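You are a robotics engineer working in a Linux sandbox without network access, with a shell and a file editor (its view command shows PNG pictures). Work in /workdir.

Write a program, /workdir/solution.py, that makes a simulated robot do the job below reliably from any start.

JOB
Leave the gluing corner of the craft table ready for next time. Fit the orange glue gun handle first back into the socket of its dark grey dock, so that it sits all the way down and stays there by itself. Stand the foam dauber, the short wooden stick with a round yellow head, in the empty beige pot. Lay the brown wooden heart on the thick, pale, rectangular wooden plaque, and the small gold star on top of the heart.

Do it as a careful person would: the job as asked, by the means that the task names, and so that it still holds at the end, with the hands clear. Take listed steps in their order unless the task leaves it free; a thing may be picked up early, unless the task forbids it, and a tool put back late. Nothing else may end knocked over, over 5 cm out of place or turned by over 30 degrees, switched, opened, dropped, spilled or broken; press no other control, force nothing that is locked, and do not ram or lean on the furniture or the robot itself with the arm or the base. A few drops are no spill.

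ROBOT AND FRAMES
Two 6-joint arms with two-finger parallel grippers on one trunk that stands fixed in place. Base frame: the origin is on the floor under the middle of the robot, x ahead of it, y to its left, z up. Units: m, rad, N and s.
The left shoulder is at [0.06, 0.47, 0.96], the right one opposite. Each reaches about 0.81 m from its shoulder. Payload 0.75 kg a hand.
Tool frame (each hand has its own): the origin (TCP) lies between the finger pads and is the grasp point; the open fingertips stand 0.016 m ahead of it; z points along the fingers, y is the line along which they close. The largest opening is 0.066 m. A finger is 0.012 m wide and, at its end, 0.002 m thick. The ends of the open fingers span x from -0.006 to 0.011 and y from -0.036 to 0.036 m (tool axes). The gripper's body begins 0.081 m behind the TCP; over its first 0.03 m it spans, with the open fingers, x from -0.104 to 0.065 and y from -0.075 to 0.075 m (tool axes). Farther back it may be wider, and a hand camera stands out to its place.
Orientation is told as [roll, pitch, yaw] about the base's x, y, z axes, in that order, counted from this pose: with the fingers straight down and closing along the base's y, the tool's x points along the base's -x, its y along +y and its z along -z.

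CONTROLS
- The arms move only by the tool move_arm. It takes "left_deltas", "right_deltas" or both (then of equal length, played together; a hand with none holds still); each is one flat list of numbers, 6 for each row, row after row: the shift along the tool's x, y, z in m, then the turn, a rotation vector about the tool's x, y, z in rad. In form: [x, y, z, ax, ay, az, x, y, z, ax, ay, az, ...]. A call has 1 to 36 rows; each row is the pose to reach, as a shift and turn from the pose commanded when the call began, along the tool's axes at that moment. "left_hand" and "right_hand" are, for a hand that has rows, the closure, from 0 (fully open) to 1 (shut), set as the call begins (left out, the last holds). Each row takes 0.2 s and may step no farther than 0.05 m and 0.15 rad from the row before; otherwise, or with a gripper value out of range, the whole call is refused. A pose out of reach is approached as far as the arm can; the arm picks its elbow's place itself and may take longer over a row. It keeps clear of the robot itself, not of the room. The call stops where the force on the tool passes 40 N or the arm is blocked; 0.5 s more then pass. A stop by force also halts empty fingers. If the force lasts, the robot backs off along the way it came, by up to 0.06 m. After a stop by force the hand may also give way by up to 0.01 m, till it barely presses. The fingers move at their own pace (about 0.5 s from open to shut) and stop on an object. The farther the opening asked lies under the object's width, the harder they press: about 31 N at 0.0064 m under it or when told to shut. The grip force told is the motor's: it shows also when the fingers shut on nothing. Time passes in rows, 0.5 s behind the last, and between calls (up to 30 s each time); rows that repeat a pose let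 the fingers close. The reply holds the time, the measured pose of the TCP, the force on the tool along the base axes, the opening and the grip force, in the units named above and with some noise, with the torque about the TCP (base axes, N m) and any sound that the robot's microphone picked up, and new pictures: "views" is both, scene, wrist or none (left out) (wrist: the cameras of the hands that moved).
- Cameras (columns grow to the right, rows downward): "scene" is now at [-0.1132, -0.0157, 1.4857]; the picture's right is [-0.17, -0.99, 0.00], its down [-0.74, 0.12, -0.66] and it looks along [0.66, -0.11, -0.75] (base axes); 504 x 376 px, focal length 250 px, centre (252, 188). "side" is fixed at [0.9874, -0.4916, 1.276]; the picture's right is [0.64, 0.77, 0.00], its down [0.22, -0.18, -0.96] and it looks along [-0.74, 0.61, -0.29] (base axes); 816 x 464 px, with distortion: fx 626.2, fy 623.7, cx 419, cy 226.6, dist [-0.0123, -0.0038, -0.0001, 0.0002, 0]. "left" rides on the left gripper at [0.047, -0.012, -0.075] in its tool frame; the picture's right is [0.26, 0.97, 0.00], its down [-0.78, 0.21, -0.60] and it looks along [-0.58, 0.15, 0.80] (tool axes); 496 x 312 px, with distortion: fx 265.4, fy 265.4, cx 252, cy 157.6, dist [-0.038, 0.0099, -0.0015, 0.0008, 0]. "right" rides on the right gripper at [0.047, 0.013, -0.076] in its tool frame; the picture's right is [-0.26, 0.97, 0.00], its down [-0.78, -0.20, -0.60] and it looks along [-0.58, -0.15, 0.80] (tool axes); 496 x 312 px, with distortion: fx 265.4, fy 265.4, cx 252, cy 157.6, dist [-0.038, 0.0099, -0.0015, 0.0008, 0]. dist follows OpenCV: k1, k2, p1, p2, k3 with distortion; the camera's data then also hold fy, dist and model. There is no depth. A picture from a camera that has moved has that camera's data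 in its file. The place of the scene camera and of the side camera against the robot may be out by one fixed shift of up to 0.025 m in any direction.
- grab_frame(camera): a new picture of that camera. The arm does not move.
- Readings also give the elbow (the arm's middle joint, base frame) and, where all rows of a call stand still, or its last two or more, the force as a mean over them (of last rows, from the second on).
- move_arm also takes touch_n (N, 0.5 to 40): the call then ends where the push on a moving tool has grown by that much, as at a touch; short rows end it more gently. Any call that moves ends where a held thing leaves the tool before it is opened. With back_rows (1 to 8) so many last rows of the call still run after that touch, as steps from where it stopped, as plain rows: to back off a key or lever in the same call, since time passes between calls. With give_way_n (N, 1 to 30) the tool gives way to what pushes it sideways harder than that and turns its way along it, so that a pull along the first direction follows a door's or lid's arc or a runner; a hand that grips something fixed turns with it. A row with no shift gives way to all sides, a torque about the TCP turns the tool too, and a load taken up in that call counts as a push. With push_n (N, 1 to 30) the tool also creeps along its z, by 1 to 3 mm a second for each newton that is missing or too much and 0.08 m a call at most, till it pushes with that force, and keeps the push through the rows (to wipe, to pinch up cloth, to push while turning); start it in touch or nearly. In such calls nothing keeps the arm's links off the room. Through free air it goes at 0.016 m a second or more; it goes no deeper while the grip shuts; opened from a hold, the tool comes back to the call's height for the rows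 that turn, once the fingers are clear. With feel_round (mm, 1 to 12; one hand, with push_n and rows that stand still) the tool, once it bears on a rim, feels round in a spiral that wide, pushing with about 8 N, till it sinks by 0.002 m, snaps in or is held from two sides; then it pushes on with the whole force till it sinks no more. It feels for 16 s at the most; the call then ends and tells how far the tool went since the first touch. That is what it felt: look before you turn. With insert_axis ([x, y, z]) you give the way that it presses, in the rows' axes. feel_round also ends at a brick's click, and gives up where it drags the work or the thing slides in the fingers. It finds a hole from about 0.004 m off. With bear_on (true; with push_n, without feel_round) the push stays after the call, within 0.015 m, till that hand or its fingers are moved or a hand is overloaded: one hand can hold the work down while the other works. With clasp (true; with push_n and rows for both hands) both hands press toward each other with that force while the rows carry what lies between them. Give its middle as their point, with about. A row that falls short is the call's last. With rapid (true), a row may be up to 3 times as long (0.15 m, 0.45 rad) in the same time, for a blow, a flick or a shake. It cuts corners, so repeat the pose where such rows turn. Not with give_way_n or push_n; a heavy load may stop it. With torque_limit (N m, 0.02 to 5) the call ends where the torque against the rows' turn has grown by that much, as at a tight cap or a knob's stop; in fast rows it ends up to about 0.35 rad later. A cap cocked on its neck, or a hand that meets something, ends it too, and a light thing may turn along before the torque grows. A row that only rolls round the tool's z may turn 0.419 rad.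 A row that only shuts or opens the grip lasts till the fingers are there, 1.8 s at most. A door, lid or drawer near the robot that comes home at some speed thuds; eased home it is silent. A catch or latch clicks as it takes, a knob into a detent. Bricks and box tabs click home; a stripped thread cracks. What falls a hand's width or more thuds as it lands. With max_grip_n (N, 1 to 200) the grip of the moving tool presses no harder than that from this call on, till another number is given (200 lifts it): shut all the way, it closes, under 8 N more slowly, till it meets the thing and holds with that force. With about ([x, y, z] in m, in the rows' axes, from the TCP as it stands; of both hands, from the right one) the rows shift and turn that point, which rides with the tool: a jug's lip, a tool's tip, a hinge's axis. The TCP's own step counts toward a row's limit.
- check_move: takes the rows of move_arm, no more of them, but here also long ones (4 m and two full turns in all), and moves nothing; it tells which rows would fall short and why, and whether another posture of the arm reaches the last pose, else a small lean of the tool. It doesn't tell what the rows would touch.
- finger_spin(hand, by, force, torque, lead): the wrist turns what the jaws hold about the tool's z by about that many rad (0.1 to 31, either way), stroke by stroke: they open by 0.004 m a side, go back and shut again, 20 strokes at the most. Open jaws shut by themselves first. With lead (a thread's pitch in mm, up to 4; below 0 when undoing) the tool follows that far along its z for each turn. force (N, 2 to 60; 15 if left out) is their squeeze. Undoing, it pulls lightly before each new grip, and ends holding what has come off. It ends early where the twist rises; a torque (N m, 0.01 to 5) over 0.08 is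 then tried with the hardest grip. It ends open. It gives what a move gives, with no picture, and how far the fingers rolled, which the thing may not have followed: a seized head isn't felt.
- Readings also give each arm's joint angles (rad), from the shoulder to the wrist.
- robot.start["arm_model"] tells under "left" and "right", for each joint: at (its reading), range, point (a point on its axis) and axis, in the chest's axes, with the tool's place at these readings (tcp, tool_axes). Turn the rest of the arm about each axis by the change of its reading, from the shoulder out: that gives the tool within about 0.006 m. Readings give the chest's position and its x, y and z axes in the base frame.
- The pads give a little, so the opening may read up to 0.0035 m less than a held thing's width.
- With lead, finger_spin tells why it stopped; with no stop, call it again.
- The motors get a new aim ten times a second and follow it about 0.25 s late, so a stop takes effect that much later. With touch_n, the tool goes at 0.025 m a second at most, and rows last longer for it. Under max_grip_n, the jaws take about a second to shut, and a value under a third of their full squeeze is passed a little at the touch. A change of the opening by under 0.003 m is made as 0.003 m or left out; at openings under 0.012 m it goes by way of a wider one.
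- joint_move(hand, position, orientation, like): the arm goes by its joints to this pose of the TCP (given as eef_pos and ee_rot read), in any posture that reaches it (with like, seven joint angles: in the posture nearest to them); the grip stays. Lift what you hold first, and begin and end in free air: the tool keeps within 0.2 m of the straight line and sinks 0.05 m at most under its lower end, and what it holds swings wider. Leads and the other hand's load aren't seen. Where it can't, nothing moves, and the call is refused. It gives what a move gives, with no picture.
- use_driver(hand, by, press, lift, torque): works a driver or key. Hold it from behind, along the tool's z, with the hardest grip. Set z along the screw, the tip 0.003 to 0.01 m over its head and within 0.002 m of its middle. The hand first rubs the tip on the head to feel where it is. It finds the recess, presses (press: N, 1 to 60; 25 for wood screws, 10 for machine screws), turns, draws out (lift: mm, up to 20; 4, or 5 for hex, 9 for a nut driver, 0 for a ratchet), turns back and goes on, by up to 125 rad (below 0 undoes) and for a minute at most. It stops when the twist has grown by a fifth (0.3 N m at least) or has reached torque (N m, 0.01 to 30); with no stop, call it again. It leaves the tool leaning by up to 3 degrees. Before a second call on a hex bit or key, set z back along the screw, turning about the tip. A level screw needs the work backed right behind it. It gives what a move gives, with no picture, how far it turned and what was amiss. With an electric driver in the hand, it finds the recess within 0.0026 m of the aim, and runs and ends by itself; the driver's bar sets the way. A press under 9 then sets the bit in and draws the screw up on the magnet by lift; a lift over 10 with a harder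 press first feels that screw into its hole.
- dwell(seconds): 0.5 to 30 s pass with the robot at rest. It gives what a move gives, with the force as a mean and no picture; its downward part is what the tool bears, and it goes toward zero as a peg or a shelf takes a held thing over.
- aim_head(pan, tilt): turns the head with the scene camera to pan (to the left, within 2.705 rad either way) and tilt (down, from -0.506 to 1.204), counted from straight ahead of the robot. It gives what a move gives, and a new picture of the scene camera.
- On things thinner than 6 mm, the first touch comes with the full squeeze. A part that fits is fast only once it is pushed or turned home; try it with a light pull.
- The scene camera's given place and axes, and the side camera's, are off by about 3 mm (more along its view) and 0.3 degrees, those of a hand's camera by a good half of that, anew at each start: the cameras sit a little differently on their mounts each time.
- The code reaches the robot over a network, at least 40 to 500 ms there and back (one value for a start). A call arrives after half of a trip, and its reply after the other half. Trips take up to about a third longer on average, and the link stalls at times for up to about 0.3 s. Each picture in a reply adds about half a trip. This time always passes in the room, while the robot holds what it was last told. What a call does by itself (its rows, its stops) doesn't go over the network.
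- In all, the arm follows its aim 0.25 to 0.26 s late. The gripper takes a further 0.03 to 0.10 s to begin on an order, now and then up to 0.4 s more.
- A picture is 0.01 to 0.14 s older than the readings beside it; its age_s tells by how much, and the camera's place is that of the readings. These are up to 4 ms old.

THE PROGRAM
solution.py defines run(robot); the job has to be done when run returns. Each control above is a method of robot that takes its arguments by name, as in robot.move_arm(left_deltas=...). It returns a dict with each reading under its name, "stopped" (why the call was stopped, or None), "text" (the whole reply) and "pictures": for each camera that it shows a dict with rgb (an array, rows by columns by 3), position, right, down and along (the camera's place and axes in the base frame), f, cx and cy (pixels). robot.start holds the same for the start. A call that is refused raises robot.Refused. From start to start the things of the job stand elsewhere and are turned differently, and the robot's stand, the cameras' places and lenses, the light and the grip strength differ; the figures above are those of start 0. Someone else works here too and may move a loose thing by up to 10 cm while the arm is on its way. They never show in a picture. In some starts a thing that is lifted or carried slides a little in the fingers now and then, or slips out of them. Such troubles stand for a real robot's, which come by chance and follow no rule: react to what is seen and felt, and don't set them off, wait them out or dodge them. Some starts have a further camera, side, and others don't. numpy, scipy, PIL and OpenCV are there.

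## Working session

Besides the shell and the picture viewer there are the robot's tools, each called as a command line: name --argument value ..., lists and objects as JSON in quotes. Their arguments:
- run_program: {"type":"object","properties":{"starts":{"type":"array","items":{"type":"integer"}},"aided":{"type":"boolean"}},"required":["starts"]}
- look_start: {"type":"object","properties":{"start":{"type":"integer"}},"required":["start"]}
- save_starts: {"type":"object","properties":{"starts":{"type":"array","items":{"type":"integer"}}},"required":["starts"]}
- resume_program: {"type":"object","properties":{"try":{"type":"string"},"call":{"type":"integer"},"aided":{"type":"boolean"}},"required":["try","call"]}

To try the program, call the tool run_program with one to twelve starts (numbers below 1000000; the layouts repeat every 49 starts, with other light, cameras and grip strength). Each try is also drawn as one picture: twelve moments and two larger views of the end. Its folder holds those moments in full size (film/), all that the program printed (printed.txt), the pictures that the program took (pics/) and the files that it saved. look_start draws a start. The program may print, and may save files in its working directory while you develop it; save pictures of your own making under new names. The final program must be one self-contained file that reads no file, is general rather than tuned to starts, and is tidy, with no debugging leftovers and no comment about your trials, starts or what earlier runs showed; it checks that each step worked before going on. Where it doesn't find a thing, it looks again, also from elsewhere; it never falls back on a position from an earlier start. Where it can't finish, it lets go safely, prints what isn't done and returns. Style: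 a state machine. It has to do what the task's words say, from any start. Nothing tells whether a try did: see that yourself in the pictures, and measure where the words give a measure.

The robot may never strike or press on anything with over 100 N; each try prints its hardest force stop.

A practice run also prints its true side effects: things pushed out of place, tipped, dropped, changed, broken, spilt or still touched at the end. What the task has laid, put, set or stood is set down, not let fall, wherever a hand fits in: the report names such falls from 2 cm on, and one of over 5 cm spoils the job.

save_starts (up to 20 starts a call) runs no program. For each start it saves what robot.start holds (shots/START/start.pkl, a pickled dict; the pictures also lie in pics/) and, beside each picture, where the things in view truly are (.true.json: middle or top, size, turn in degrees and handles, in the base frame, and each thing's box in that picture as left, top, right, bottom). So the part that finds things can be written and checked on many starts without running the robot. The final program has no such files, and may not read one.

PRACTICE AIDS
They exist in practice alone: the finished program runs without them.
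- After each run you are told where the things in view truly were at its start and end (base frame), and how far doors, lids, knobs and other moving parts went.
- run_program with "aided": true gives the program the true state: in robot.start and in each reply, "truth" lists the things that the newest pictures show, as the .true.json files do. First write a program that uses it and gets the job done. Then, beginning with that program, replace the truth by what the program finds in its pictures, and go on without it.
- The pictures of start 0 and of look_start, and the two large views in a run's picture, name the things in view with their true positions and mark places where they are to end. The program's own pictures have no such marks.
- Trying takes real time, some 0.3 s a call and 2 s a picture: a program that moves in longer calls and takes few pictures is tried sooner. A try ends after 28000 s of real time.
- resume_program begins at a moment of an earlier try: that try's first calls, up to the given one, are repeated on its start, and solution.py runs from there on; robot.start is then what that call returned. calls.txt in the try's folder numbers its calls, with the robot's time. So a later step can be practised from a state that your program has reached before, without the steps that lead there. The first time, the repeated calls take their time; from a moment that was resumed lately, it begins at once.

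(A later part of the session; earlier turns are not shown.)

```bash
cd /workdir; cat src/p4_world.py
```

```text
# ---------------------------------------------------------------------------------- the filter

BLOCKS = [(side, part) for side in SIDES for part in ('joints', 'flex', 'mount')] + ['scene', *SHAPES]
SLOT = {block: np.arange(6 * k, 6 * k + 6) for k, block in enumerate(BLOCKS)}
STATES = 6 * len(BLOCKS)
IDENTITY = np.eye(4)


def spread(shifts, degrees):
    """The covariance of a pose from its standard deviations."""
    return np.diag(np.r_[np.broadcast_to(shifts, 3), np.broadcast_to(degrees, 3) * DEG] ** 2)


FLEX = spread(0.0008, 0.2)
NEWLY_FOUND = spread((0.015, 0.015, 0.0004), (0.3, 0.3, 12))
TUMBLED = spread((0.015, 0.015, 0.008), 12)
SET_DOWN = spread((0.003, 0.003, 0.0015), (1.2, 1.2, 4))
IN_FINGERS = spread((0.002, 0.0008, 0.002), (2.5, 5, 2.5))

# The three edges of a finger that its own camera sees against the room.
FINGER_EDGES = np.array([((0.0058, 0.0001, 0.0159), (0.0008, 0.0001, 0.0159)),
                         ((-0.0039, 0.0007, 0.0098), (-0.0176, 0.0045, -0.0289)),
                         ((0.0092, 0.0052, 0.0096), (0.0162, 0.0198, -0.0246))])


class Evidence(namedtuple('Evidence', 'share edges colour')):
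    """The share of a thing's outline in view, and the shares of that and of its colours that a picture bears out."""

    @property
    def score(self):
        return self.edges * (0.55 + 0.45 * self.colour)


# Under the first score a thing is gone; over the second it is seen; over the third it is accepted at a new place.
SCORES = {'dock': (0.25, 0.40, 0.52), 'gun': (0.22, 0.38, 0.52), 'heart': (0.25, 0.42, 0.56), 'pot': (0.25, 0.42, 0.52),
          'dauber': (0.25, 0.42, 0.52), 'plaque': (0.20, 0.35, 0.48), 'star': (0.20, 0.36, 0.50)}


def read_pose(reply, side):
    T = shift(reply[f'{side}_eef_pos'])
    T[:3, :3] = Rotation.from_euler('xyz', reply[f'{side}_ee_rot']).as_matrix()
    return T @ FINGERS_DOWN


class World:
    """The true poses of hands, cameras and things, as far as readings and pictures tell them.

    An arm's state is an offset for each joint, a small flex of the tool that fades as the arm moves,
    and the error of its camera's mount. A thing's state nudges a base pose, on the table or in a hand.
    """

    def __init__(self, start):
        self.x, self.P = np.zeros(STATES), np.zeros((STATES, STATES))
        self.base, self.holder, self.known, self.confirmed = {}, {}, set(), set()
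        self.q, self.opening, self.table_look, self.overview = {}, {}, {}, None
        self.reset('scene', spread(0.013, 0.4))
        for side in SIDES:
            self.reset((side, 'joints'), np.diag(np.radians([1.2, 0.8, 0.8, 3.2, 1.0, 3.0]) ** 2))
            self.reset((side, 'flex'), FLEX)
            self.reset((side, 'mount'), spread(0.0018, 0.25))
        self.read(start)
        self.mount = {side: inv(read_pose(start, side)) @ View(side, start['pictures'][side]).given for side in SIDES}

    def fork(self):
        twin = copy.copy(self)
        for field in ('x', 'P', 'base', 'holder', 'known'):
            setattr(twin, field, getattr(self, field).copy())
        return twin

    def reset(self, block, covariance):
        slot = SLOT[block]
        self.x[slot] = self.P[slot] = self.P[:, slot] = 0
        self.loosen(block, covariance)

    def loosen(self, block, covariance):
        self.P[np.ix_(SLOT[block], SLOT[block])] += covariance

    def read(self, reply):
        """Takes in the arms' readings."""
        for side in SIDES:
            q = joint_angles(side, read_pose(reply, side))
            travel = norm(q - self.q.get(side, q))
            kept, flex = math.exp(-travel / 0.5), SLOT[side, 'flex']
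            self.x[flex] *= kept
            self.P[flex] *= kept
            self.P[:, flex] *= kept
            self.loosen((side, 'flex'), (1 - kept ** 2) * FLEX)
            self.loosen((side, 'joints'), travel * (0.05 * DEG) ** 2 * np.eye(6))
            self.q[side], self.opening[side] = q, reply[f'{side}_grip_width']

    # Poses, at the present state or at another one.

    def joints(self, side):
        return self.q[side] + self.x[SLOT[side, 'joints']]

    def tool(self, side, x=None):
        x = self.x if x is None else x
        return tool_pose(side, self.q[side] + x[SLOT[side, 'joints']]) @ nudge(IDENTITY, x[SLOT[side, 'flex']])

    def readings_for(self, side, tool):
        """The joint readings at which the tool truly has this pose."""
        unflexed = tool @ inv(nudge(IDENTITY, self.x[SLOT[side, 'flex']]))
        return joint_angles(side, unflexed) - self.x[SLOT[side, 'joints']]

    def camera(self, view, x):
        if view.camera == 'scene':
            return nudge(view.given, x[SLOT['scene']])
        side = view.camera
        return self.tool(side, x) @ nudge(inv(tool_pose(side, self.q[side])) @ view.given, x[SLOT[side, 'mount']])

    def in_hand(self, name):
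        return nudge(self.base[name], self.x[SLOT[name]])

    def thing(self, name, x=None):
        x = self.x if x is None else x
        T = nudge(self.base[name], x[SLOT[name]])
        return self.tool(self.holder[name], x) @ T if name in self.holder else T

    def things(self, without=()):
        """The poses of the things that aren't held, also of those that have gone missing from there."""
        return {name: self.thing(name) for name in self.base if name not in without and name not in self.holder}

    def arm(self, side, with_load=False):
        load = [(SHAPES[name].solids, self.thing(name)) for name in self.holder if self.holder[name] == side]
        return arm_parts(side, self.joints(side), self.opening[side]) + (load if with_load else [])

    def jacobian(self, pose_at, blocks):
        J, here = np.zeros((6, STATES)), pose_at(self.x)
        for k in np.concatenate([SLOT[block] for block in blocks if block in SLOT]):
            x = self.x.copy()
            x[k] += 1e-4
            J[:, k] = difference(pose_at(x), here) / 1e-4
        return J

    def thing_jacobian(self, name):
        side = self.holder.get(name)
        return self.jacobian(lambda x: self.thing(name, x), [name, (side, 'joints'), (side, 'flex')])

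    def camera_jacobian(self, view):
        blocks = [view.camera] + [(view.camera, part) for part in ('joints', 'flex', 'mount')]
        return self.jacobian(lambda x: self.camera(view, x), blocks)

    # What happens to things.

    def put(self, name, pose, covariance):
        self.holder.pop(name, None)
        self.base[name] = pose
        self.known.add(name)
        self.reset(name, covariance)

    def hold(self, name, side, in_hand):
        self.put(name, in_hand, np.zeros((6, 6)))
        self.holder[name] = side
        self.may_slide(name, 1.0)

    def may_slide(self, name, scale):
        """Allows for a held thing having shifted or turned about the fingertips."""
        lever = np.eye(6)
        lever[:3, 3:] = np.cross(np.eye(3), self.in_hand(name)[:3, 3] - PAD).T
        self.loosen(name, scale ** 2 * lever @ IN_FINGERS @ lever.T)

    # Pictures.

    def prepare(self, view):
        """Sets a view's pose, masks the robot in it and samples the table's colour."""
        view.pose = self.camera(view, self.x)
        view.blocked[:] = 0
        for side in SIDES:
            doubt = math.sqrt(self.P[(SLOT[side, 'joints'][3],) * 2]) * 0.3 + 0.006
            parts = self.arm(side)
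            if side == view.camera:
                parts = [(FINGER_BODY, T) for T in finger_poses(self.tool(side), self.opening[side])]
                doubt = 0.0012 + 2 * math.sqrt(self.P[(SLOT[side, 'mount'][0],) * 2])
            for body, T in parts:
                for frame in body.frames:
                    view.block(apply(T, frame), min(doubt / view.pixel_size(T[:3, 3]), 30))
        table = self.table_points(0.012, 0.012)
        table = table[self.unhidden(view, table)]
        self.table_look[view.camera] = view.sample_table(table, self.table_look.get(view.camera))

    def table_points(self, step, margin):
        """Points on the free part of the table's corner, or all over the work area while the dock is unknown."""
        points = grid(*WORK_AREA, step) + TABLE * Z
        if 'dock' not in self.known:
            return points
        local = apply(inv(self.thing('dock')), points)
        return points[(CORNER.gaps(local) < -margin) & (FITTINGS.gaps(local) > margin)]

    def unhidden(self, view, points, owner=None):
        """Which points of a thing, or of the table, show. A held thing is near the camera and gets a margin."""
        shown = view.shows(points)
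        for name in self.known:
            T, margin = inv(self.thing(name)), 0.003 if self.holder.get(name) == view.camera and name != owner else -0.0008
            if shown.any():
                shown[shown] = ~SHAPES[name].solids.hides(apply(T, view.eye), apply(T, points[shown]), margin)
        return shown

    def outline(self, view, name):
        """A thing's visible edge samples, in its own frame, and their share of all that could show from there."""
        T, shape = self.thing(name), SHAPES[name]
        eye = apply(inv(T), view.eye)
        points, directions = shape.contour(eye)
        shown, covered = self.unhidden(view, apply(T, points), name), shape.solids.hides(eye, points)
        if CONTAINER.get(name) in self.known:
            into = inv(self.thing(CONTAINER[name])) @ T
            if norm(into[:2, 3]) < 0.03 and into[2, 2] > 0.9:
                container, inside = SHAPES[CONTAINER[name]], apply(into, points)
                covered |= container.solids.hides(apply(into, eye), inside) | (inside[:, 2] < container.height)
                shown &= ~covered
        return points[shown], directions[shown], shown.sum() / max((~covered).sum(), 1)

    def evidence(self, view, name):
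        T, shape = self.thing(name), SHAPES[name]
        points, directions, share = self.outline(view, name)
        if len(points) < 8:
            return Evidence(0.0, 0.0, 0.0)
        points = apply(T, points)
        offsets, strengths = view.find_edges(view.project(points), view.across(points, directions @ T[:3, :3].T)[0], 2)
        tolerance = max(0.9, 0.0008 / view.pixel_size(points.mean(0)))
        edges = np.mean(view.sureness(strengths) * np.exp(-(offsets / tolerance) ** 4))
        spots = apply(T, shape.spot)
        shown = self.unhidden(view, spots + unit(view.eye - spots) * shape.spot_depth[:, None], name)
        shown &= np.bincount(shape.spot_colour, shown)[shape.spot_colour] > 1
        colour = view.colour_fit(spots[shown], shape.spot_colour[shown], np.zeros((1, 3)))[0] if shown.any() else 0.6
        return Evidence(share, edges, colour)

    def is_gone(self, view, name, share=0.6):
        """Whether a thing is plainly missing from a view that should show this share of it."""
        evidence = self.evidence(view, name)
        return evidence.share > share and evidence.score < SCORES[name][0]

    def correct(self, prior, J, errors, weights, scale):
        """One robust step from the present state toward the measured errors; returns the information used."""
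        step = np.zeros(STATES)
        for _ in range(4):
            weighted = J.T * (weights / (1 + ((errors - J @ step) / scale) ** 2) ** 2)
            information = weighted @ J
            step = np.linalg.solve(np.eye(STATES) + self.P @ information, self.P @ weighted @ errors + prior - self.x)
        self.x = self.x + step
        return information

    def settle_on(self, information):
        self.P = np.linalg.solve(np.eye(STATES) + self.P @ information, self.P)
        self.P = (self.P + self.P.T) / 2

    @staticmethod
    def edge_rows(view, points, directions, pose, pose_jacobian, camera_jacobian):
        """Pixels and normals of edge samples given in a moving frame, and how the state shifts them."""
        points = apply(pose, points)
        normals, rates = view.across(points, directions @ pose[:3, :3].T)
        J = (np.c_[rates, np.cross(points - pose[:3, 3], rates)] @ pose_jacobian
             - np.c_[rates, np.cross(points - view.eye, rates)] @ camera_jacobian)
        return view.project(points), normals, J

    def fit(self, view, names, reaches, prior=None):
        """Updates the state from the edges of these things, seeking them within ever smaller reaches."""
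        prior = self.x.copy() if prior is None else prior
        camera, moves = self.camera_jacobian(view), {name: self.thing_jacobian(name) for name in names}
        information = np.zeros((STATES, STATES))
        for count, reach in enumerate(reaches):
            view.pose = self.camera(view, self.x)
            if count % 3 == 0:
                outlines = {name: self.outline(view, name)[:2] for name in names}
            rows = [self.edge_rows(view, *outlines[name], self.thing(name), moves[name], camera) for name in names]
            if sum(len(row[0]) for row in rows) < 8:
                break
            pixels, normals, J = (np.concatenate(column) for column in zip(*rows))
            offsets, strengths = view.find_edges(pixels, normals, reach)
            information = self.correct(prior, J, offsets, 0.6 * view.sureness(strengths), 0.4 + 0.3 * reach)
        self.settle_on(information)
        view.pose = self.camera(view, self.x)

    def fit_fingers(self, view):
        """Finds where a hand's camera sits from the edges of the open fingers."""
        side, prior = view.camera, self.x.copy()
        points = np.concatenate([np.linspace(a, b, count) for (a, b), count in zip(FINGER_EDGES, (4, 12, 12))])
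        directions = np.repeat(unit(FINGER_EDGES[:, 1] - FINGER_EDGES[:, 0]), (4, 12, 12), 0)
        camera = self.camera_jacobian(view)
        moves = self.jacobian(lambda x: self.tool(side, x), [(side, 'joints'), (side, 'flex')])
        for reach in (14, 10, 7, 5, 3, 3):
            view.pose = self.camera(view, self.x)
            rows = [self.edge_rows(view, apply(T, points), directions @ T[:3, :3].T, self.tool(side), moves, camera)
                    for T in finger_poses(IDENTITY, self.opening[side])]
            pixels, normals, J = (np.concatenate(column) for column in zip(*rows))
            offsets = view.find_edges(pixels, normals, reach)[0]
            beside = [view.at(view.image, pixels + (offsets + d)[:, None] * normals).max(1) for d in (-4, 4)]
            clear = ((np.minimum(*beside) < 0.5) & (np.maximum(*beside) > 0.62)
                     & ((pixels > 8) & (pixels < view.size - 8)).all(1))
            information = self.correct(prior, J, offsets, 0.6 * clear, reach / 3)
        self.settle_on(information)

    def align(self, view, names):
        """Where the camera's pose is much in doubt, brings the outlines of the things roughly onto the picture."""
        camera, prior = self.camera_jacobian(view), self.x.copy()
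        outlines = {name: self.outline(view, name) for name in names}
        names = [name for name in names if len(outlines[name][0])]
        if not names:
            return
        points = np.vstack([apply(self.thing(name), outlines[name][0]) for name in names])
        directions = np.vstack([outlines[name][1] @ self.thing(name)[:3, :3].T for name in names])
        moves = {name: self.thing_jacobian(name) for name in names}

        def rows():
            found = [self.edge_rows(view, outlines[name][0], np.tile(axis @ self.thing(name)[:3, :3], (len(outlines[name][0]), 1)),
                                    self.thing(name), moves[name], camera)
                     for axis in view.pose[:3, :2].T for name in names]
            return (np.concatenate(column) for column in zip(*found))

        J = list(rows())[2]
        doubt = np.sqrt(np.median(((J @ self.P) * J).sum(1)))
        if doubt < 2.5:
            return
        span, start, best = int(min(3.5 * doubt + 4, 75)), view.pose, (-1.0, None)
        maps = np.pad(view.edge_maps(3), ((0, 0), (2 * span, 2 * span), (2 * span, 2 * span)), constant_values=0.15)
        for roll in np.linspace(-1, 1, 9) * min(0.8 * doubt, 8) * DEG:
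            view.pose = start @ turn(roll * Z)
            pixels = np.clip(np.round(view.project(points)), -span, view.size + span - 1).astype(int)
            total = sum(maps[layer, row + span:row + 3 * span + 1, column + span:column + 3 * span + 1]
                        for layer, (column, row) in zip(view.edge_layers(points, directions), pixels))
            if total.max() > best[0]:
                best = (total.max(), view.project(points) + np.unravel_index(total.argmax(), total.shape)[::-1] - span)
        for _ in range(3):
            view.pose = self.camera(view, self.x)
            pixels, normals, J = rows()
            self.correct(prior, J, ((np.vstack([best[1]] * 2) - pixels) * normals).sum(1), 4.0 / len(J), 1e3)
        view.pose = self.camera(view, self.x)

    def track(self, view):
        """Refines the state from the known things in a view; returns those that it bears out."""
        names = sorted(name for name in self.known if self.outline(view, name)[2] > 0.15)
        start = self.fork()
        start.align(view, sorted(self.known - set(self.holder)))
        for _ in range(3):
            trial = start.fork()
            trial.fit(view, names, (6, 5, 4, 3, 2.5, 2, 2), self.x)
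            seen = [name for name in names if trial.evidence(view, name).score > SCORES[name][1]]
            if seen == names or not seen:
                break
            names = seen
        if seen:
            self.x, self.P = trial.x, trial.P
        view.pose = self.camera(view, self.x)
        return set(seen)

    def trials(self, view, name, poses, covariance=NEWLY_FOUND):
        """The states that result from fitting a thing at each of the poses, with scores, if they are plausible."""
        for pose in poses:
            trial = self.fork()
            if name in self.holder:
                trial.hold(name, self.holder[name], inv(self.tool(self.holder[name])) @ pose)
            else:
                trial.put(name, pose, covariance)
            size, steps = (0.008, 12) if covariance is TUMBLED else (0.004, 6)
            trial.fit(view, [name], np.linspace(np.clip(size / view.pixel_size(pose[:3, 3]), 2, 10), 2, steps))
            evidence = trial.evidence(view, name)
            view.pose = self.camera(view, self.x)
            if evidence.share > (0.2 if name in self.holder else 0.5) and evidence.colour > 0.45 and not trial.overlaps(name):
                yield evidence.score - 0.07 * (covariance is TUMBLED), trial

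    def adopt(self, view, name, trials):
        """Goes over to the best of the trials, if the picture bears it out well, and better than the old place."""
        score, trial = max(trials, key=lambda option: option[0], default=(0, None))
        needed = max(SCORES[name][2], self.evidence(view, name).score + 0.15 if name in self.known else 0)
        if score > needed:
            vars(self).update(vars(trial))
            view.pose = self.camera(view, self.x)
        return score > needed

    def overlaps(self, name):
        """Whether a thing would stand inside another that is not made to take it."""
        points = apply(self.thing(name), SHAPES[name].solids.points)
        return points[:, 2].min() < TABLE - 0.008 or any(SHAPES[other].solids.gap(apply(inv(self.thing(other)), points)) < -0.004
                   for other in self.known - set(self.holder) - {name, CONTAINER.get(name)} if CONTAINER.get(other) != name)

    def unexplained(self, view, name, bearer):
        """The view without the edges of the other things, and without all of those that would cover a flat one."""
        view = view.fork()
        for other in self.known - {name}:
            T, shape = self.thing(other), SHAPES[other]
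            if SHAPES[name].is_flat and other != bearer and BEARERS.get(other, [[None]])[0][0] != name:
                for frame in shape.solids.frames:
                    view.block(apply(T, frame), 1.5)
            elif bearer != CONTAINER.get(name, '') or other != bearer:
                points, directions, _ = self.outline(view, other)
                for point, direction in zip(points, directions):
                    view.block(apply(T, point + np.outer((-0.004, 0, 0.004), direction)), 1.5)
        return view

    def search(self, view, name, near=None, fallen=False):
        """Seeks a thing on the table, all over its corner or near a point, and on the things that can bear it."""
        shape, places = SHAPES[name], grid(*WORK_AREA, 0.004) + TABLE * Z
        if name != 'dock':
            places = self.table_points(0.003 if name == 'star' else 0.004, 0.008)
        if near is not None:
            places = places[norm(places[:, :2] - near[:2], axis=1) < 0.15]
        places = places[view.shows(places + shape.height / 2 * Z)] - TABLE * Z
        surfaces = [(None, TABLE, places, NEWLY_FOUND)]
        for other, height in BEARERS.get(name, ()):
            if other in self.known and other not in self.holder:
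                T = self.thing(other)
                below = apply(inv(T), places + (T[2, 3] + height - 0.002) * Z)
                gaps = SHAPES[other].solids.gaps(below)
                surfaces.append((other, T[2, 3] + height, places[gaps < 0], NEWLY_FOUND))
                if fallen and shape.is_flat:
                    leaning = places[(gaps > -0.004) & (gaps < shape.extent)]
                    surfaces.append((other, T[2, 3] + 0.6 * height, leaning, TUMBLED))
        if fallen and not shape.is_flat:
            surfaces.append((None, TABLE + 0.008, places, TUMBLED))
        trials = []
        for bearer, height, places, covariance in surfaces:
            if len(places):
                rest_of_view = self.unexplained(view, name, bearer)
                for rest in shape.rests[:None if fallen else 1]:
                    poses = rest_of_view.candidates(name, resting_poses(name, height, rest), places, 4 if bearer else 7)
                    trials += self.trials(rest_of_view, name, poses, covariance)
        return self.adopt(view, name, trials)

    def search_in_hand(self, view, name):
        """Seeks a held thing that has slid along the fingers or turned between them."""
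        tool, in_hand = self.tool(self.holder[name]), self.in_hand(name)
        poses = [tool @ shift(PAD) @ turn(pitch * DEG * Y) @ turn(yaw * DEG * Z) @ shift(-PAD) @ in_hand
                 for pitch in range(-36, 37, 4) for yaw in (-14, -7, 0, 7, 14)]
        slides = grid((-0.014, -0.014), (0.014, 0.014), 0.002) @ tool[:3, [0, 2, 1]].T
        return self.adopt(view, name, self.trials(view, name, view.candidates(name, poses, slides, 5)))

    def see(self, view, wanted, fallen=()):
        """Takes in a picture; returns the things seen. Wanted things, and those that are gone, are sought in it."""
        side = view.camera
        if side in SIDES and self.opening[side] > 0.05 and side not in self.holder.values():
            if self.P[(SLOT[side, 'mount'][0],) * 2] > 0.0003 ** 2:
                self.fit_fingers(view)
        for name in self.known - set(self.holder):
            self.loosen(name, spread((0.0002, 0.0002, 0), (0, 0, 0.1)))
        self.prepare(view)
        seen = self.track(view)
        for name in SHAPES:
            if name in self.holder:
                doubtful = name in wanted and self.outline(view, name)[2] > 0.2 and self.evidence(view, name).score < 0.65
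                found = doubtful and self.search_in_hand(view, name)
            elif name in self.known:
                evidence = self.evidence(view, name)
                doubtful = evidence.share > 0.25 if name in wanted else self.is_gone(view, name)
                if name in seen:
                    doubtful = doubtful and name in fallen and evidence.score < 0.7
                near = self.thing(name)[:3, 3] if name in self.confirmed | seen else None
                found = doubtful and self.search(view, name, near, name in fallen)
            else:
                found = name in wanted and self.search(view, name, fallen=name in fallen)
            seen |= {name} if found else set()
        if side == 'scene' and not self.holder:
            self.overview = view
        return seen

    def bare_spots(self, name):
        """Where a thing may be stood for a while: where it is, and where the overview shows bare table."""
        view, spots = self.overview, [np.r_[self.thing(name)[:2, 3], TABLE]]
        around = np.vstack([0.02 * circle(Z, 6), 0.042 * circle(Z, 12)])
        places = self.table_points(0.025, 0.04)
        bare = view.mean_of(view.colour_maps(), list(COLOURS).index('pale'), around, places)
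        return spots + list(places[bare > 0.9])
```

```bash
cd /workdir; cat src/p5_planning.py src/p6_motion.py
```

```text
# ---------------------------------------------------------------------------------- planning

STAND_OFF = 0.07
SAFE_HEIGHT = 0.11   # at which an empty hand passes over things that may have been moved unseen

# One carry: a hand, its grasp, the poses in which the thing may end, and whether that is only a stop on the way.
Leg = namedtuple('Leg', 'side grasp goals relay')
# A push: a hand, its tool's pose against the thing at the start, and its stroke.
Push = namedtuple('Push', 'side start stroke')
PUSH = 0.035


class Clutter:
    """What one arm, and the thing that it holds, must keep clear of."""

    def __init__(self, world, side, without=(), other_parked=False, loaded=True):
        self.side = side
        self.held = [(SHAPES[name].solids, world.in_hand(name)) for name in world.holder
                     if loaded and world.holder[name] == side]
        self.things = [(SHAPES[name].solids, T) for name, T in world.things(without).items()]
        self.points = np.vstack([apply(T, body.points) for body, T in self.things] + [-Z])
        other = arm_parts(OTHER[side], PARKED, OPEN) if other_parked else world.arm(OTHER[side], with_load=True)
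        self.other_arm = cKDTree(np.vstack([apply(T, body.points) for body, T in other]))
        self.into_dock = inv(world.thing('dock')) if 'dock' in world.known else None

    def parts(self, q, opening):
        parts = arm_parts(self.side, q, opening)
        return parts + [(body, parts[2][1] @ in_hand) for body, in_hand in self.held]

    def height(self, q, opening):
        """How high the hand and its load are above the table."""
        return min(apply(T, body.corners)[:, 2].min() for body, T in self.parts(q, opening)[2:]) - TABLE

    def gap(self, q, opening, floor):
        """The least clearance at joint angles q; floor is the height from which it counts for fingers and load."""
        parts = self.parts(q, opening)
        tips = np.vstack([apply(T, FINGER_TIP) for _, T in parts[3:5]])
        gaps = [body.gap((tips - T[:3, 3]) @ T[:3, :3]) for body, T in self.things]
        for (body, T), height in zip(parts, (0.03, 0.08, max(floor, 0.015), floor, floor, floor)):
            points = apply(T, body.points[::3])
            near = self.points[norm(self.points - points.mean(0), axis=1) < 0.22]
            gaps += [body.gap((near - T[:3, 3]) @ T[:3, :3]), apply(T, body.corners)[:, 2].min() - TABLE - height,
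                     self.other_arm.query(points[::2], distance_upper_bound=0.1)[0].min() - 0.035]
            if self.into_dock is not None:
                gaps.append(FITTINGS.gap(apply(self.into_dock, points)))
        return min(gaps)

    def gap_at(self, tool, opening, floor=-1.0):
        return self.gap(joint_angles(self.side, tool), opening, floor)


def backed_off(tool, distance):
    """Tool poses moved back and up, in the plane between the fingers."""
    up = Z - tool[..., :3, 1] * tool[..., 2:3, 1]
    out = tool.copy()
    out[..., :3, 3] += distance * unit(up - tool[..., :3, 2])
    return out


def reach_cost(side, tool, rise, slack=0.0):
    """The strain of working at tool poses: there, lifted, and backed off."""
    return (strain(side, tool, slack) + 0.5 * strain(side, shift(rise * Z) @ tool, slack)
            + 0.15 * strain(side, backed_off(tool, STAND_OFF), slack + 0.05))


def swing_cost(side, start, end):
    """The cost of rolling the wrist between two tool poses; a long roll would tip the load."""
    roll = np.abs(joint_angles(side, start)[..., 5] - joint_angles(side, end)[..., 5])
    return np.where(roll < 2.4, 0.15 * roll ** 2, np.inf)


def goal_poses(step, support):
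    """The poses in which the step's thing may end; the gun's nozzle belongs over the drip pad."""
    yaws = [0] if step.thing == 'gun' else range(0, 360, 10)
    return np.array([support @ shift(step.seat) @ turn(yaw * DEG * Z) for yaw in yaws])


def lowest_first(costs, count):
    """The indices of the lowest finite costs."""
    order = np.argsort(costs, axis=None)[:count]
    return [np.unravel_index(k, costs.shape) for k in order if np.isfinite(costs.flat[k])]


class CarryPlanner:
    """Chooses hand and grasp for a step, with a stop for a new grasp where one carry can't do it."""

    def __init__(self, world, step):
        self.world, self.step, self.name, self.grasps = world, step, step.thing, GRASPS[step.thing]
        self.support, self.rise = world.thing(step.support), step.rim + HOVER
        self.others = {name: (SHAPES[name].solids, T) for name, T in world.things({self.name}).items()}
        foot = world.thing(self.name)[None, :3, 3]
        ground = {name for name, (body, T) in self.others.items()
                  if name == step.support or body.gap(apply(inv(T), foot)) < 0.003}
        self.ground_points = np.vstack([apply(T, body.points) for body, T in map(self.others.get, ground)])
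        self.clutter = {side: Clutter(world, side, ground | {self.name}, other_parked=True, loaded=False) for side in SIDES}

    def crowding(self, side, thing, tool, opening, least=0.005):
        """The cost of having little room round the hand at a thing's place; infinite if it would touch."""
        lowest = min(apply(T, FINGER_BODY.corners)[:, 2].min() for T in finger_poses(tool, opening))
        if lowest < TABLE - 0.002:
            return np.inf
        gap = 1.0
        own = apply(thing, SHAPES[self.name].solids.points)
        entry = entry_pose(self.name, thing, tool)
        for pose in (tool, *(backed_off(entry, distance) for distance in (0.004, 0.015, 0.035, STAND_OFF))):
            parts = [(FINGER_BODY, T) for T in finger_poses(pose, opening)] + [(HAND_BODY, pose)]
            rests_on = self.ground_points[self.ground_points[:, 2] > thing[2, 3] + 0.004]
            gap = min(gap, self.clutter[side].gap_at(pose, opening),
                      *(body.gap(apply(inv(T), rests_on)) + 0.003 for body, T in parts))
            if gap < least or pose is not tool and min(body.gap(apply(inv(T), own)) for body, T in parts) < 0.001:
                return np.inf
        return (max(0.025 - gap, 0) / 0.011) ** 2

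    def best_end(self, side, grasp, poses, opening, start=None, least=0.005, slack=0.0):
        """The cost and the pose of the easiest of several places for a thing that is held in this grasp."""
        costs = reach_cost(side, poses @ grasp, self.rise, slack)
        if start is not None:
            costs += swing_cost(side, start, poses @ grasp)
        best = (np.inf, None)
        for k in lowest_first(costs, 14):
            if costs[k] < best[0]:
                best = cheaper(best, (costs[k] + self.crowding(side, poses[k], poses[k] @ grasp, opening, least), poses[k]))
        return best

    def plan(self, shunned=()):
        """The next leg, or None; shunned lists hands and grasps that have failed."""
        now, goals = self.world.thing(self.name), goal_poses(self.step, self.support)
        costs = {side: self.grasps.costs.copy() for side in SIDES}
        for side, grasp in shunned:
            costs[side] += 2.0 * (norm(self.grasps.poses[:, :3, :3] - grasp[:3, :3], axis=(1, 2)) < 0.5)
        best = (np.inf, None)
        picks, places = now @ self.grasps.poses, goals[:, None] @ self.grasps.poses
        for side in SIDES:
            pick = costs[side] + reach_cost(side, picks, self.rise)
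            place = (reach_cost(side, places, self.rise) + swing_cost(side, picks, places)).min(0)
            for k, in lowest_first(pick + place, 120):
                if pick[k] + place[k] < best[0]:
                    grasp = self.grasps.poses[k]
                    cost = pick[k] + self.crowding(side, now, picks[k], self.grasps.opening)
                    if cost < best[0]:
                        cost += self.best_end(side, grasp, goals, self.grasps.release, picks[k])[0]
                    best = cheaper(best, (cost, Leg(side, grasp, goals, False)))
        if best[0] > 6:
            best = cheaper(best, self.plan_relay(now, goals, costs))
        return best[1]

    def free_stops(self):
        """Upright poses on the bare table that leave the thing some room."""
        others = self.others.values()
        points, shape = np.vstack([apply(T, body.points) for body, T in others]), SHAPES[self.name]
        yaws = np.array([turn(yaw * DEG * Z) for yaw in range(0, 360, 15)])
        stops = []
        for spot in self.world.bare_spots(self.name):
            near = points[norm(points[:, :2] - spot[:2], axis=1) < shape.extent + 0.03]
            if all(body.gap(apply(inv(T), spot[None] + 0.002 * Z)) > 0.01 for body, T in others):
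                stops += [T for T in shift(spot) @ yaws if shape.solids.gap((near - T[:3, 3]) @ T[:3, :3]) > 0.015]
        return np.array(stops).reshape(-1, 4, 4)

    def best_stop(self, side, grasp, origin):
        """A place on the table for a held thing that can't go on in this grasp; failing that, where it came from."""
        stop = self.best_end(side, grasp, self.free_stops(), self.grasps.release, self.world.tool(side))[1]
        return origin if stop is None else stop

    def half_relay(self, ends, opening, costs, stops):
        """Hands and grasps that work at one of the ends, and a table of their costs with each of the stops."""
        options, table = [], []
        for side in SIDES:
            bound = costs[side] + reach_cost(side, ends[:, None] @ self.grasps.poses, self.rise).min(0)
            tried = ((k, *self.best_end(side, self.grasps.poses[k], ends, opening)) for k, in lowest_first(bound, 400))
            for k, cost, end in itertools.islice((option for option in tried if option[1] < np.inf), 40):
                grasp = self.grasps.poses[k]
                swing = swing_cost(side, end @ grasp, stops @ grasp) if len(ends) == 1 else 0
                options.append((side, grasp))
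                table.append(costs[side][k] + cost + reach_cost(side, stops @ grasp, HOVER) + swing)
        return options, np.array(table + [np.full(len(stops), np.inf)])

    def plan_relay(self, now, goals, costs):
        """The cost of two legs by way of a stop on the table, and the first of them."""
        stops, best = self.free_stops(), (np.inf, None)
        halves = (self.half_relay(now[None], self.grasps.opening, costs, stops),
                  self.half_relay(goals, self.grasps.release, costs, stops))
        bound = sum(table.min(0) for _, table in halves)
        for s, in lowest_first(bound, 100):
            if bound[s] >= best[0]:
                break
            chosen = [cheaper(*((table[k, s] + self.crowding(options[k][0], stops[s], stops[s] @ options[k][1],
                                                              self.grasps.opening), options[k])
                                for k, in lowest_first(table[:, s], 4))) for options, table in halves]
            turned = np.array([stops[s] @ turn(yaw * DEG * Z) for yaw in (0, -5, 5)])
            best = cheaper(best, (chosen[0][0] + chosen[1][0], Leg(*chosen[0][1], turned, True)))
        return best

    def room_after_push(self, points, way):
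        """How far the thing's points stay from the others and from the table's edge, seen from above, once pushed."""
        others = cKDTree(np.vstack([apply(T, body.points)[:, :2] for body, T in self.others.values()]))
        rooms = []
        for distance in (0, PUSH / 2, PUSH):
            local = apply(inv(self.world.thing('dock')), (points + distance * way) * (1, 1, 0) + TABLE * Z)
            rooms.append(min(others.query(points[:, :2] + distance * way[:2])[0].min(),
                             FITTINGS.gap(local), -CORNER.gaps(local).max()))
        return rooms[2] if min(rooms[1:]) > min(rooms[0], 0.004) - 0.002 else -np.inf

    def plan_push(self):
        """A push with the shut fingers that takes the thing off what it leans on, or into the open, or None."""
        now = self.world.thing(self.name)
        points, best = apply(now, SHAPES[self.name].solids.points), (np.inf, None)
        stances = np.array([flat_pinch(0 * Z, heading * DEG, tilt * DEG, 0, 0.003)[0]
                            for heading in range(0, 360, 30) for tilt in (0, 15, 30, 45)])
        clutter = {side: Clutter(self.world, side, {self.name}, other_parked=True) for side in SIDES}
        for way, side in itertools.product(circle(Z, 24), SIDES):
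            along = points @ way
            start = points.mean(0) + (along.min() - along.mean() - 0.02) * way
            start[2] = points[along < along.min() + 0.008, 2].mean() - 0.001
            tools, stroke = shift(start) @ stances, shift((0.02 + PUSH) * way)
            costs = reach_cost(side, tools, HOVER) + strain(side, stroke @ tools) + 2 * (1 + stances[:, 2, 2])
            costs += 200 * max(0.03 - self.room_after_push(points, way), 0)
            for k, in lowest_first(costs, 6):
                poses = (backed_off(tools[k], STAND_OFF), backed_off(tools[k], 0.02), tools[k], stroke @ tools[k])
                if costs[k] < best[0] and all(FINGER_BODY.gap(apply(inv(T), points)) > 0.005
                                              for pose in poses[:3] for T in finger_poses(pose, 0.0)):
                    gaps = [clutter[side].gap_at(pose, 0.0) for pose in poses]
                    cost = costs[k] + 100 * max(0.012 - min(gaps), 0) if min(gaps) > 0 and gaps[0] > 0.015 else np.inf
                    best = cheaper(best, (cost, Push(side, inv(now) @ tools[k], (0.02 + PUSH) * way)))
        return best[1]


def joint_path(vias, step):
    """Joint angles along straight pieces between the vias, no more than step apart."""
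    pieces = [np.linspace(a, b, int(norm((b - a) * [1, 1, 0.7, 0.4, 0.4, 0.3]) / step) + 2)[1:]
              for a, b in zip(vias, vias[1:])]
    return np.vstack(pieces)


def find_route(clutter, start, goal, opening):
    """A free way between two postures, as a list of vias: level, straight, over the top, or round about."""
    side, heights = clutter.side, np.array([clutter.height(q, opening) for q in (start, goal)])
    floor = min(0.03 if clutter.held else 0.16, *heights) - 0.025
    ends, end_gaps = [tool_pose(side, q) for q in (start, goal)], [clutter.gap(q, opening, floor) for q in (start, goal)]
    if end_gaps[1] < 0:
        return None

    def is_free(q):
        tip = tool_pose(side, q)[:3, 3]
        close = [gap - 0.003 for gap, T in zip(end_gaps, ends) if norm(T[:3, 3] - tip) < 0.04]
        return clutter.gap(q, opening, floor) >= min([np.clip(min(end_gaps) - 0.003, 0.012, 0.022), *close])

    rises = (heights.max() if clutter.held else SAFE_HEIGHT) - heights
    level = [joint_angles(side, shift(rise * Z) @ T) for rise, T in zip(rises, ends) if rise > 0.01]
    ways = [level, []] if norm(ends[0][:2, 3] - ends[1][:2, 3]) > 0.05 else [[]]
    lift, draw = np.array([0, -1, 0, 0, 0.5, 0]), np.array([0, -1, 1, 0, 0, 0])
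    for a, up in itertools.product((0.06, 0.12, 0.2, 0.3, 0.45, 0.6), (lift, (lift + draw) / 2, draw)):
        ways += [[(start + goal) / 2 + a * up], [start + a * up, goal + a * up]]
    chance = np.random.default_rng(0)
    for _ in range(40):
        ways.append([q + chance.uniform(0, 0.5) * lift + chance.normal(0, 0.15, 6) for q in (start, goal)])
    for way in ways:
        path = joint_path([start, *way, goal], 0.035)
        easy = all(np.isfinite(strain(side, tool_pose(side, q), 0.1)) for q in way)
        if easy and all(map(is_free, np.vstack([path[2::5], path]))):
            return [start, *way, goal]
    return None


def viewpoints(world, side, target, distance, elevation, avoid=()):
    """Tool poses that give this hand's camera a free view of the target, the best first.

    Views along the directions in avoid come late.
    """
    rolls = np.array([turn(roll * DEG * Z) @ turn(-5 * DEG * X) for roll in range(0, 360, 20)])
    cameras, costs = [], []
    for scale, rise, heading in itertools.product((0.85, 1, 1.2, 1.45), range(20, 90, 10), range(0, 360, 15)):
        outward = turn(heading * DEG * Z) @ turn((90 + rise) * DEG * Y)
        cameras.append(shift(target) @ outward @ shift(-scale * distance * Z) @ rolls)
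        again = sum(10 * max(outward[:3, 2] @ direction - 0.7, 0) for direction in avoid)
        costs.append((math.log(scale) / 0.25) ** 2 + ((rise - elevation) / 20) ** 2 + again)
    cameras = np.concatenate(cameras)
    tools = cameras @ inv(world.mount[side])
    travel = norm(joint_angles(side, tools) - world.joints(side), axis=1)
    costs = np.repeat(costs, len(rolls)) + strain(side, tools) + 0.4 * travel
    clutter = Clutter(world, side)
    screens = [(SHAPES[name].solids, T) for name, T in world.things().items()] + world.arm(OTHER[side])
    screens = [(body, inv(T)) for body, T in screens if body.gap(apply(inv(T), target[None])) > 0.02]
    aims = target + np.vstack([0.02 * circle(Z, 4), 0 * Z])
    for k, in lowest_first(costs, 400):
        eye = cameras[k][:3, 3]
        hidden = np.any([body.hides(apply(T, eye), apply(T, aims)) for body, T in screens], axis=0)
        if hidden.sum() <= 1 and clutter.gap_at(tools[k], OPEN, floor=0.06) > 0.035:
            yield tools[k]


# ---------------------------------------------------------------------------------- moving

FAST, GENTLE, SLOW = 0.036, 0.016, 0.006   # metres a row


class Setback(Exception):
    """A step didn't go as planned."""


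class Lag:
    """How far each joint's reading trails its command: by a sag, and by friction against the way it last turned."""

    def __init__(self):
        friction = np.array([0.003, 0.019, 0.007, 0.003, 0.005, 0.004])
        self.mean = np.c_[[0, 0.008, 0, 0, 0.002, 0], friction]
        self.P = np.array([np.diag([0.006, 0.3 * play]) ** 2 for play in friction])
        self.heading = np.zeros(6)

    def at(self, heading):
        return self.mean[:, 0] - heading * self.mean[:, 1]

    def learn(self, lag, wanted, moved):
        """Takes in the lag after a move; a joint that has stuck has more friction than its lag shows."""
        stuck = (abs(wanted) > 0.002) & (moved / np.where(wanted, wanted, 1) < 0.3)
        self.P[:, 0, 0] += 0.0015 ** 2 + (0.02 * norm(wanted)) ** 2
        H = np.c_[np.ones(6), -self.heading]
        PH = np.einsum('jab,jb->ja', self.P, H)
        gain = PH / ((H * PH).sum(1) + np.where(abs(wanted) > 0.002, 0.002, 0.01) ** 2)[:, None]
        self.mean += gain * (lag - 0.003 * stuck * self.heading - self.at(self.heading))[:, None]
        self.mean[:, 1] = np.clip(self.mean[:, 1], 0, 0.03)
        self.P -= gain[:, :, None] * PH[:, None, :]


def by_turns(start, path):
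    """Shoulder and elbow of a stretched arm take turns in a short move in which they would work against each other."""
    shoulder, elbow = (path[-1] - start)[1:3]
    if path[-1][2] > STRETCHED or shoulder * elbow >= 0 or abs(elbow) > 0.12 or norm(path[-1] - start) > 0.25:
        return path
    raised = start + min(shoulder, 0) * np.array([0, 1, 0, 0, -1, 0]) + min(elbow, 0) * np.array([0, 0, 1, 0, -1, 0])
    slack = 0.004 * np.array([0, -1, -1, 0, 2, 0])
    return joint_path([start, start + slack, raised + slack, raised, path[-1]], 0.004)


class Driver:
    """Moves the arms to true poses, making up for the sag and the friction of their joints."""

    def __init__(self, robot, world):
        self.robot, self.world = robot, world
        self.aim = {side: world.q[side].copy() for side in SIDES}
        self.lag = {side: Lag() for side in SIDES}

    def call(self, control, **arguments):
        try:
            reply = getattr(self.robot, control)(**arguments)
        except self.robot.Refused as refusal:
            raise Setback(f'{control} was refused: {refusal}') from refusal
        if 'left_eef_pos' in reply:
            self.world.read(reply)
        return reply

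    def picture(self, camera):
        """A picture together with fresh readings."""
        side, views = (camera, 'wrist') if camera in SIDES else (next(iter(self.world.holder.values()), 'left'), 'scene')
        return View(camera, self.send(side, [self.aim[side]], views=views)['pictures'][camera])

    def send(self, side, aims, **options):
        """One call that commands these joint angles, a row for each."""
        origin = inv(tool_pose(side, self.aim[side]))
        rows = [difference(origin @ tool_pose(side, q), IDENTITY) for q in aims]
        reply = self.call('move_arm', **{f'{side}_deltas': np.ravel(rows).tolist()}, **options)
        self.aim[side] = aims[-1]
        trouble = reply['stopped'] or ('out of reach' in reply['text'] and 'out of reach')
        if trouble:
            self.aim[side], self.lag[side] = self.world.q[side].copy(), Lag()
            raise Setback(f'the {side} arm was stopped: {trouble}')
        for name, holder in self.world.holder.items():
            if f'{holder}_hand' not in options and self.world.opening[holder] < GRASPS[name].widths[0]:
                raise Setback(f'the {name} has slipped out')
        return reply

    def follow(self, side, path, pace, learn=True, **options):
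        """Moves the joint readings along a finely spaced path, easing in and out."""
        lag, start = self.lag[side], self.world.q[side]
        path, aims = by_turns(start, path), [self.aim[side]]
        for before, q in zip([start, *path], path):
            lag.heading = np.clip(lag.heading + (q - before) / 0.002, -1, 1)
            aims.append(q - lag.at(lag.heading))
        poses = [tool_pose(side, q) for q in aims]
        steps = np.array([difference(a, b) for a, b in zip(poses[1:], poses)])
        effort = np.maximum(norm(steps[:, :3], axis=1) / pace, norm(steps[:, 3:], axis=1) / min(4 * pace, 0.115))
        marks = np.r_[0, np.cumsum(effort + 1e-9)]
        paces = np.minimum(np.convolve(np.ones(math.ceil(marks[-1])), [0.3, 0.4, 0.3]), 1)
        times = np.cumsum(paces) / paces.sum() * marks[-1]
        rows = np.array([np.interp(times, marks, column) for column in np.transpose(aims)]).T
        rows = np.vstack([rows, rows[-1], rows[-1]])
        for chunk in np.array_split(rows, math.ceil(len(rows) / 24)):
            self.send(side, chunk, **options)
        if learn:
            lag.learn(self.world.q[side] - self.aim[side], path[-1] - start, self.world.q[side] - start)

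    def travel(self, side, goal, **options):
        """Goes by a free route to true joint angles."""
        world = self.world
        clutter = Clutter(world, side)
        vias = find_route(clutter, world.joints(side), goal, world.opening[side] if clutter.held else OPEN)
        if vias is None:
            raise Setback(f'there is no free way for the {side} arm')
        path = joint_path(vias, 0.02) + world.q[side] - world.joints(side)
        play = 0.5 * self.lag[side].mean[:, 1]
        for k in reversed(range(len(path) - 1)):   # a joint can't follow reversals that are small against its friction
            path[k] = np.clip(path[k + 1], path[k] - play, path[k] + play)
        self.follow(side, path, 0.7 * FAST if clutter.held else FAST, **options)

    def slide(self, side, target, pace, **options):
        """Goes in a straight line to a true tool pose."""
        start = self.world.tool(side)
        step = difference(target, start)
        count = int(max(norm(step[:3]) / 0.005, norm(step[3:]) / 0.03)) + 1
        poses = np.array([nudge(start, step * (k + 1) / count) for k in range(count)])
        if not np.isfinite(strain(side, poses[-1], 0.14)):
            raise Setback(f'the {side} arm would be overstretched')
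        self.follow(side, self.world.readings_for(side, poses), pace, **options)

    def arrive(self, side, target, pace, sideways, upright, point=PAD, **options):
        """Slides to a pose and corrects until a point of the tool is within both tolerances; returns what it is off."""
        heights = []
        for _ in range(4):
            self.slide(side, target, pace, **options)
            error = apply(self.world.tool(side), point) - apply(target, point)
            heights.append(error[2])
            if norm(error[:2]) < sideways and abs(error[2]) < upright:
                break
            if min(heights) > 0.005 and sum(heights[1:]) > 0.013:
                self.lag[side] = Lag()
                raise Setback(f'the {side} hand is held up by something under it')
            pace, options = SLOW, {}
        return error

    def set_fingers(self, side, opening, force=200):
        self.send(side, [self.aim[side]] * 5, **{f'{side}_hand': float(1 - opening / OPEN)}, max_grip_n=force)

    def park(self, side):
        if norm(self.world.q[side] - PARKED) > 0.2:
            self.travel(side, PARKED, learn=False, **{f'{side}_hand': 0.0})
```

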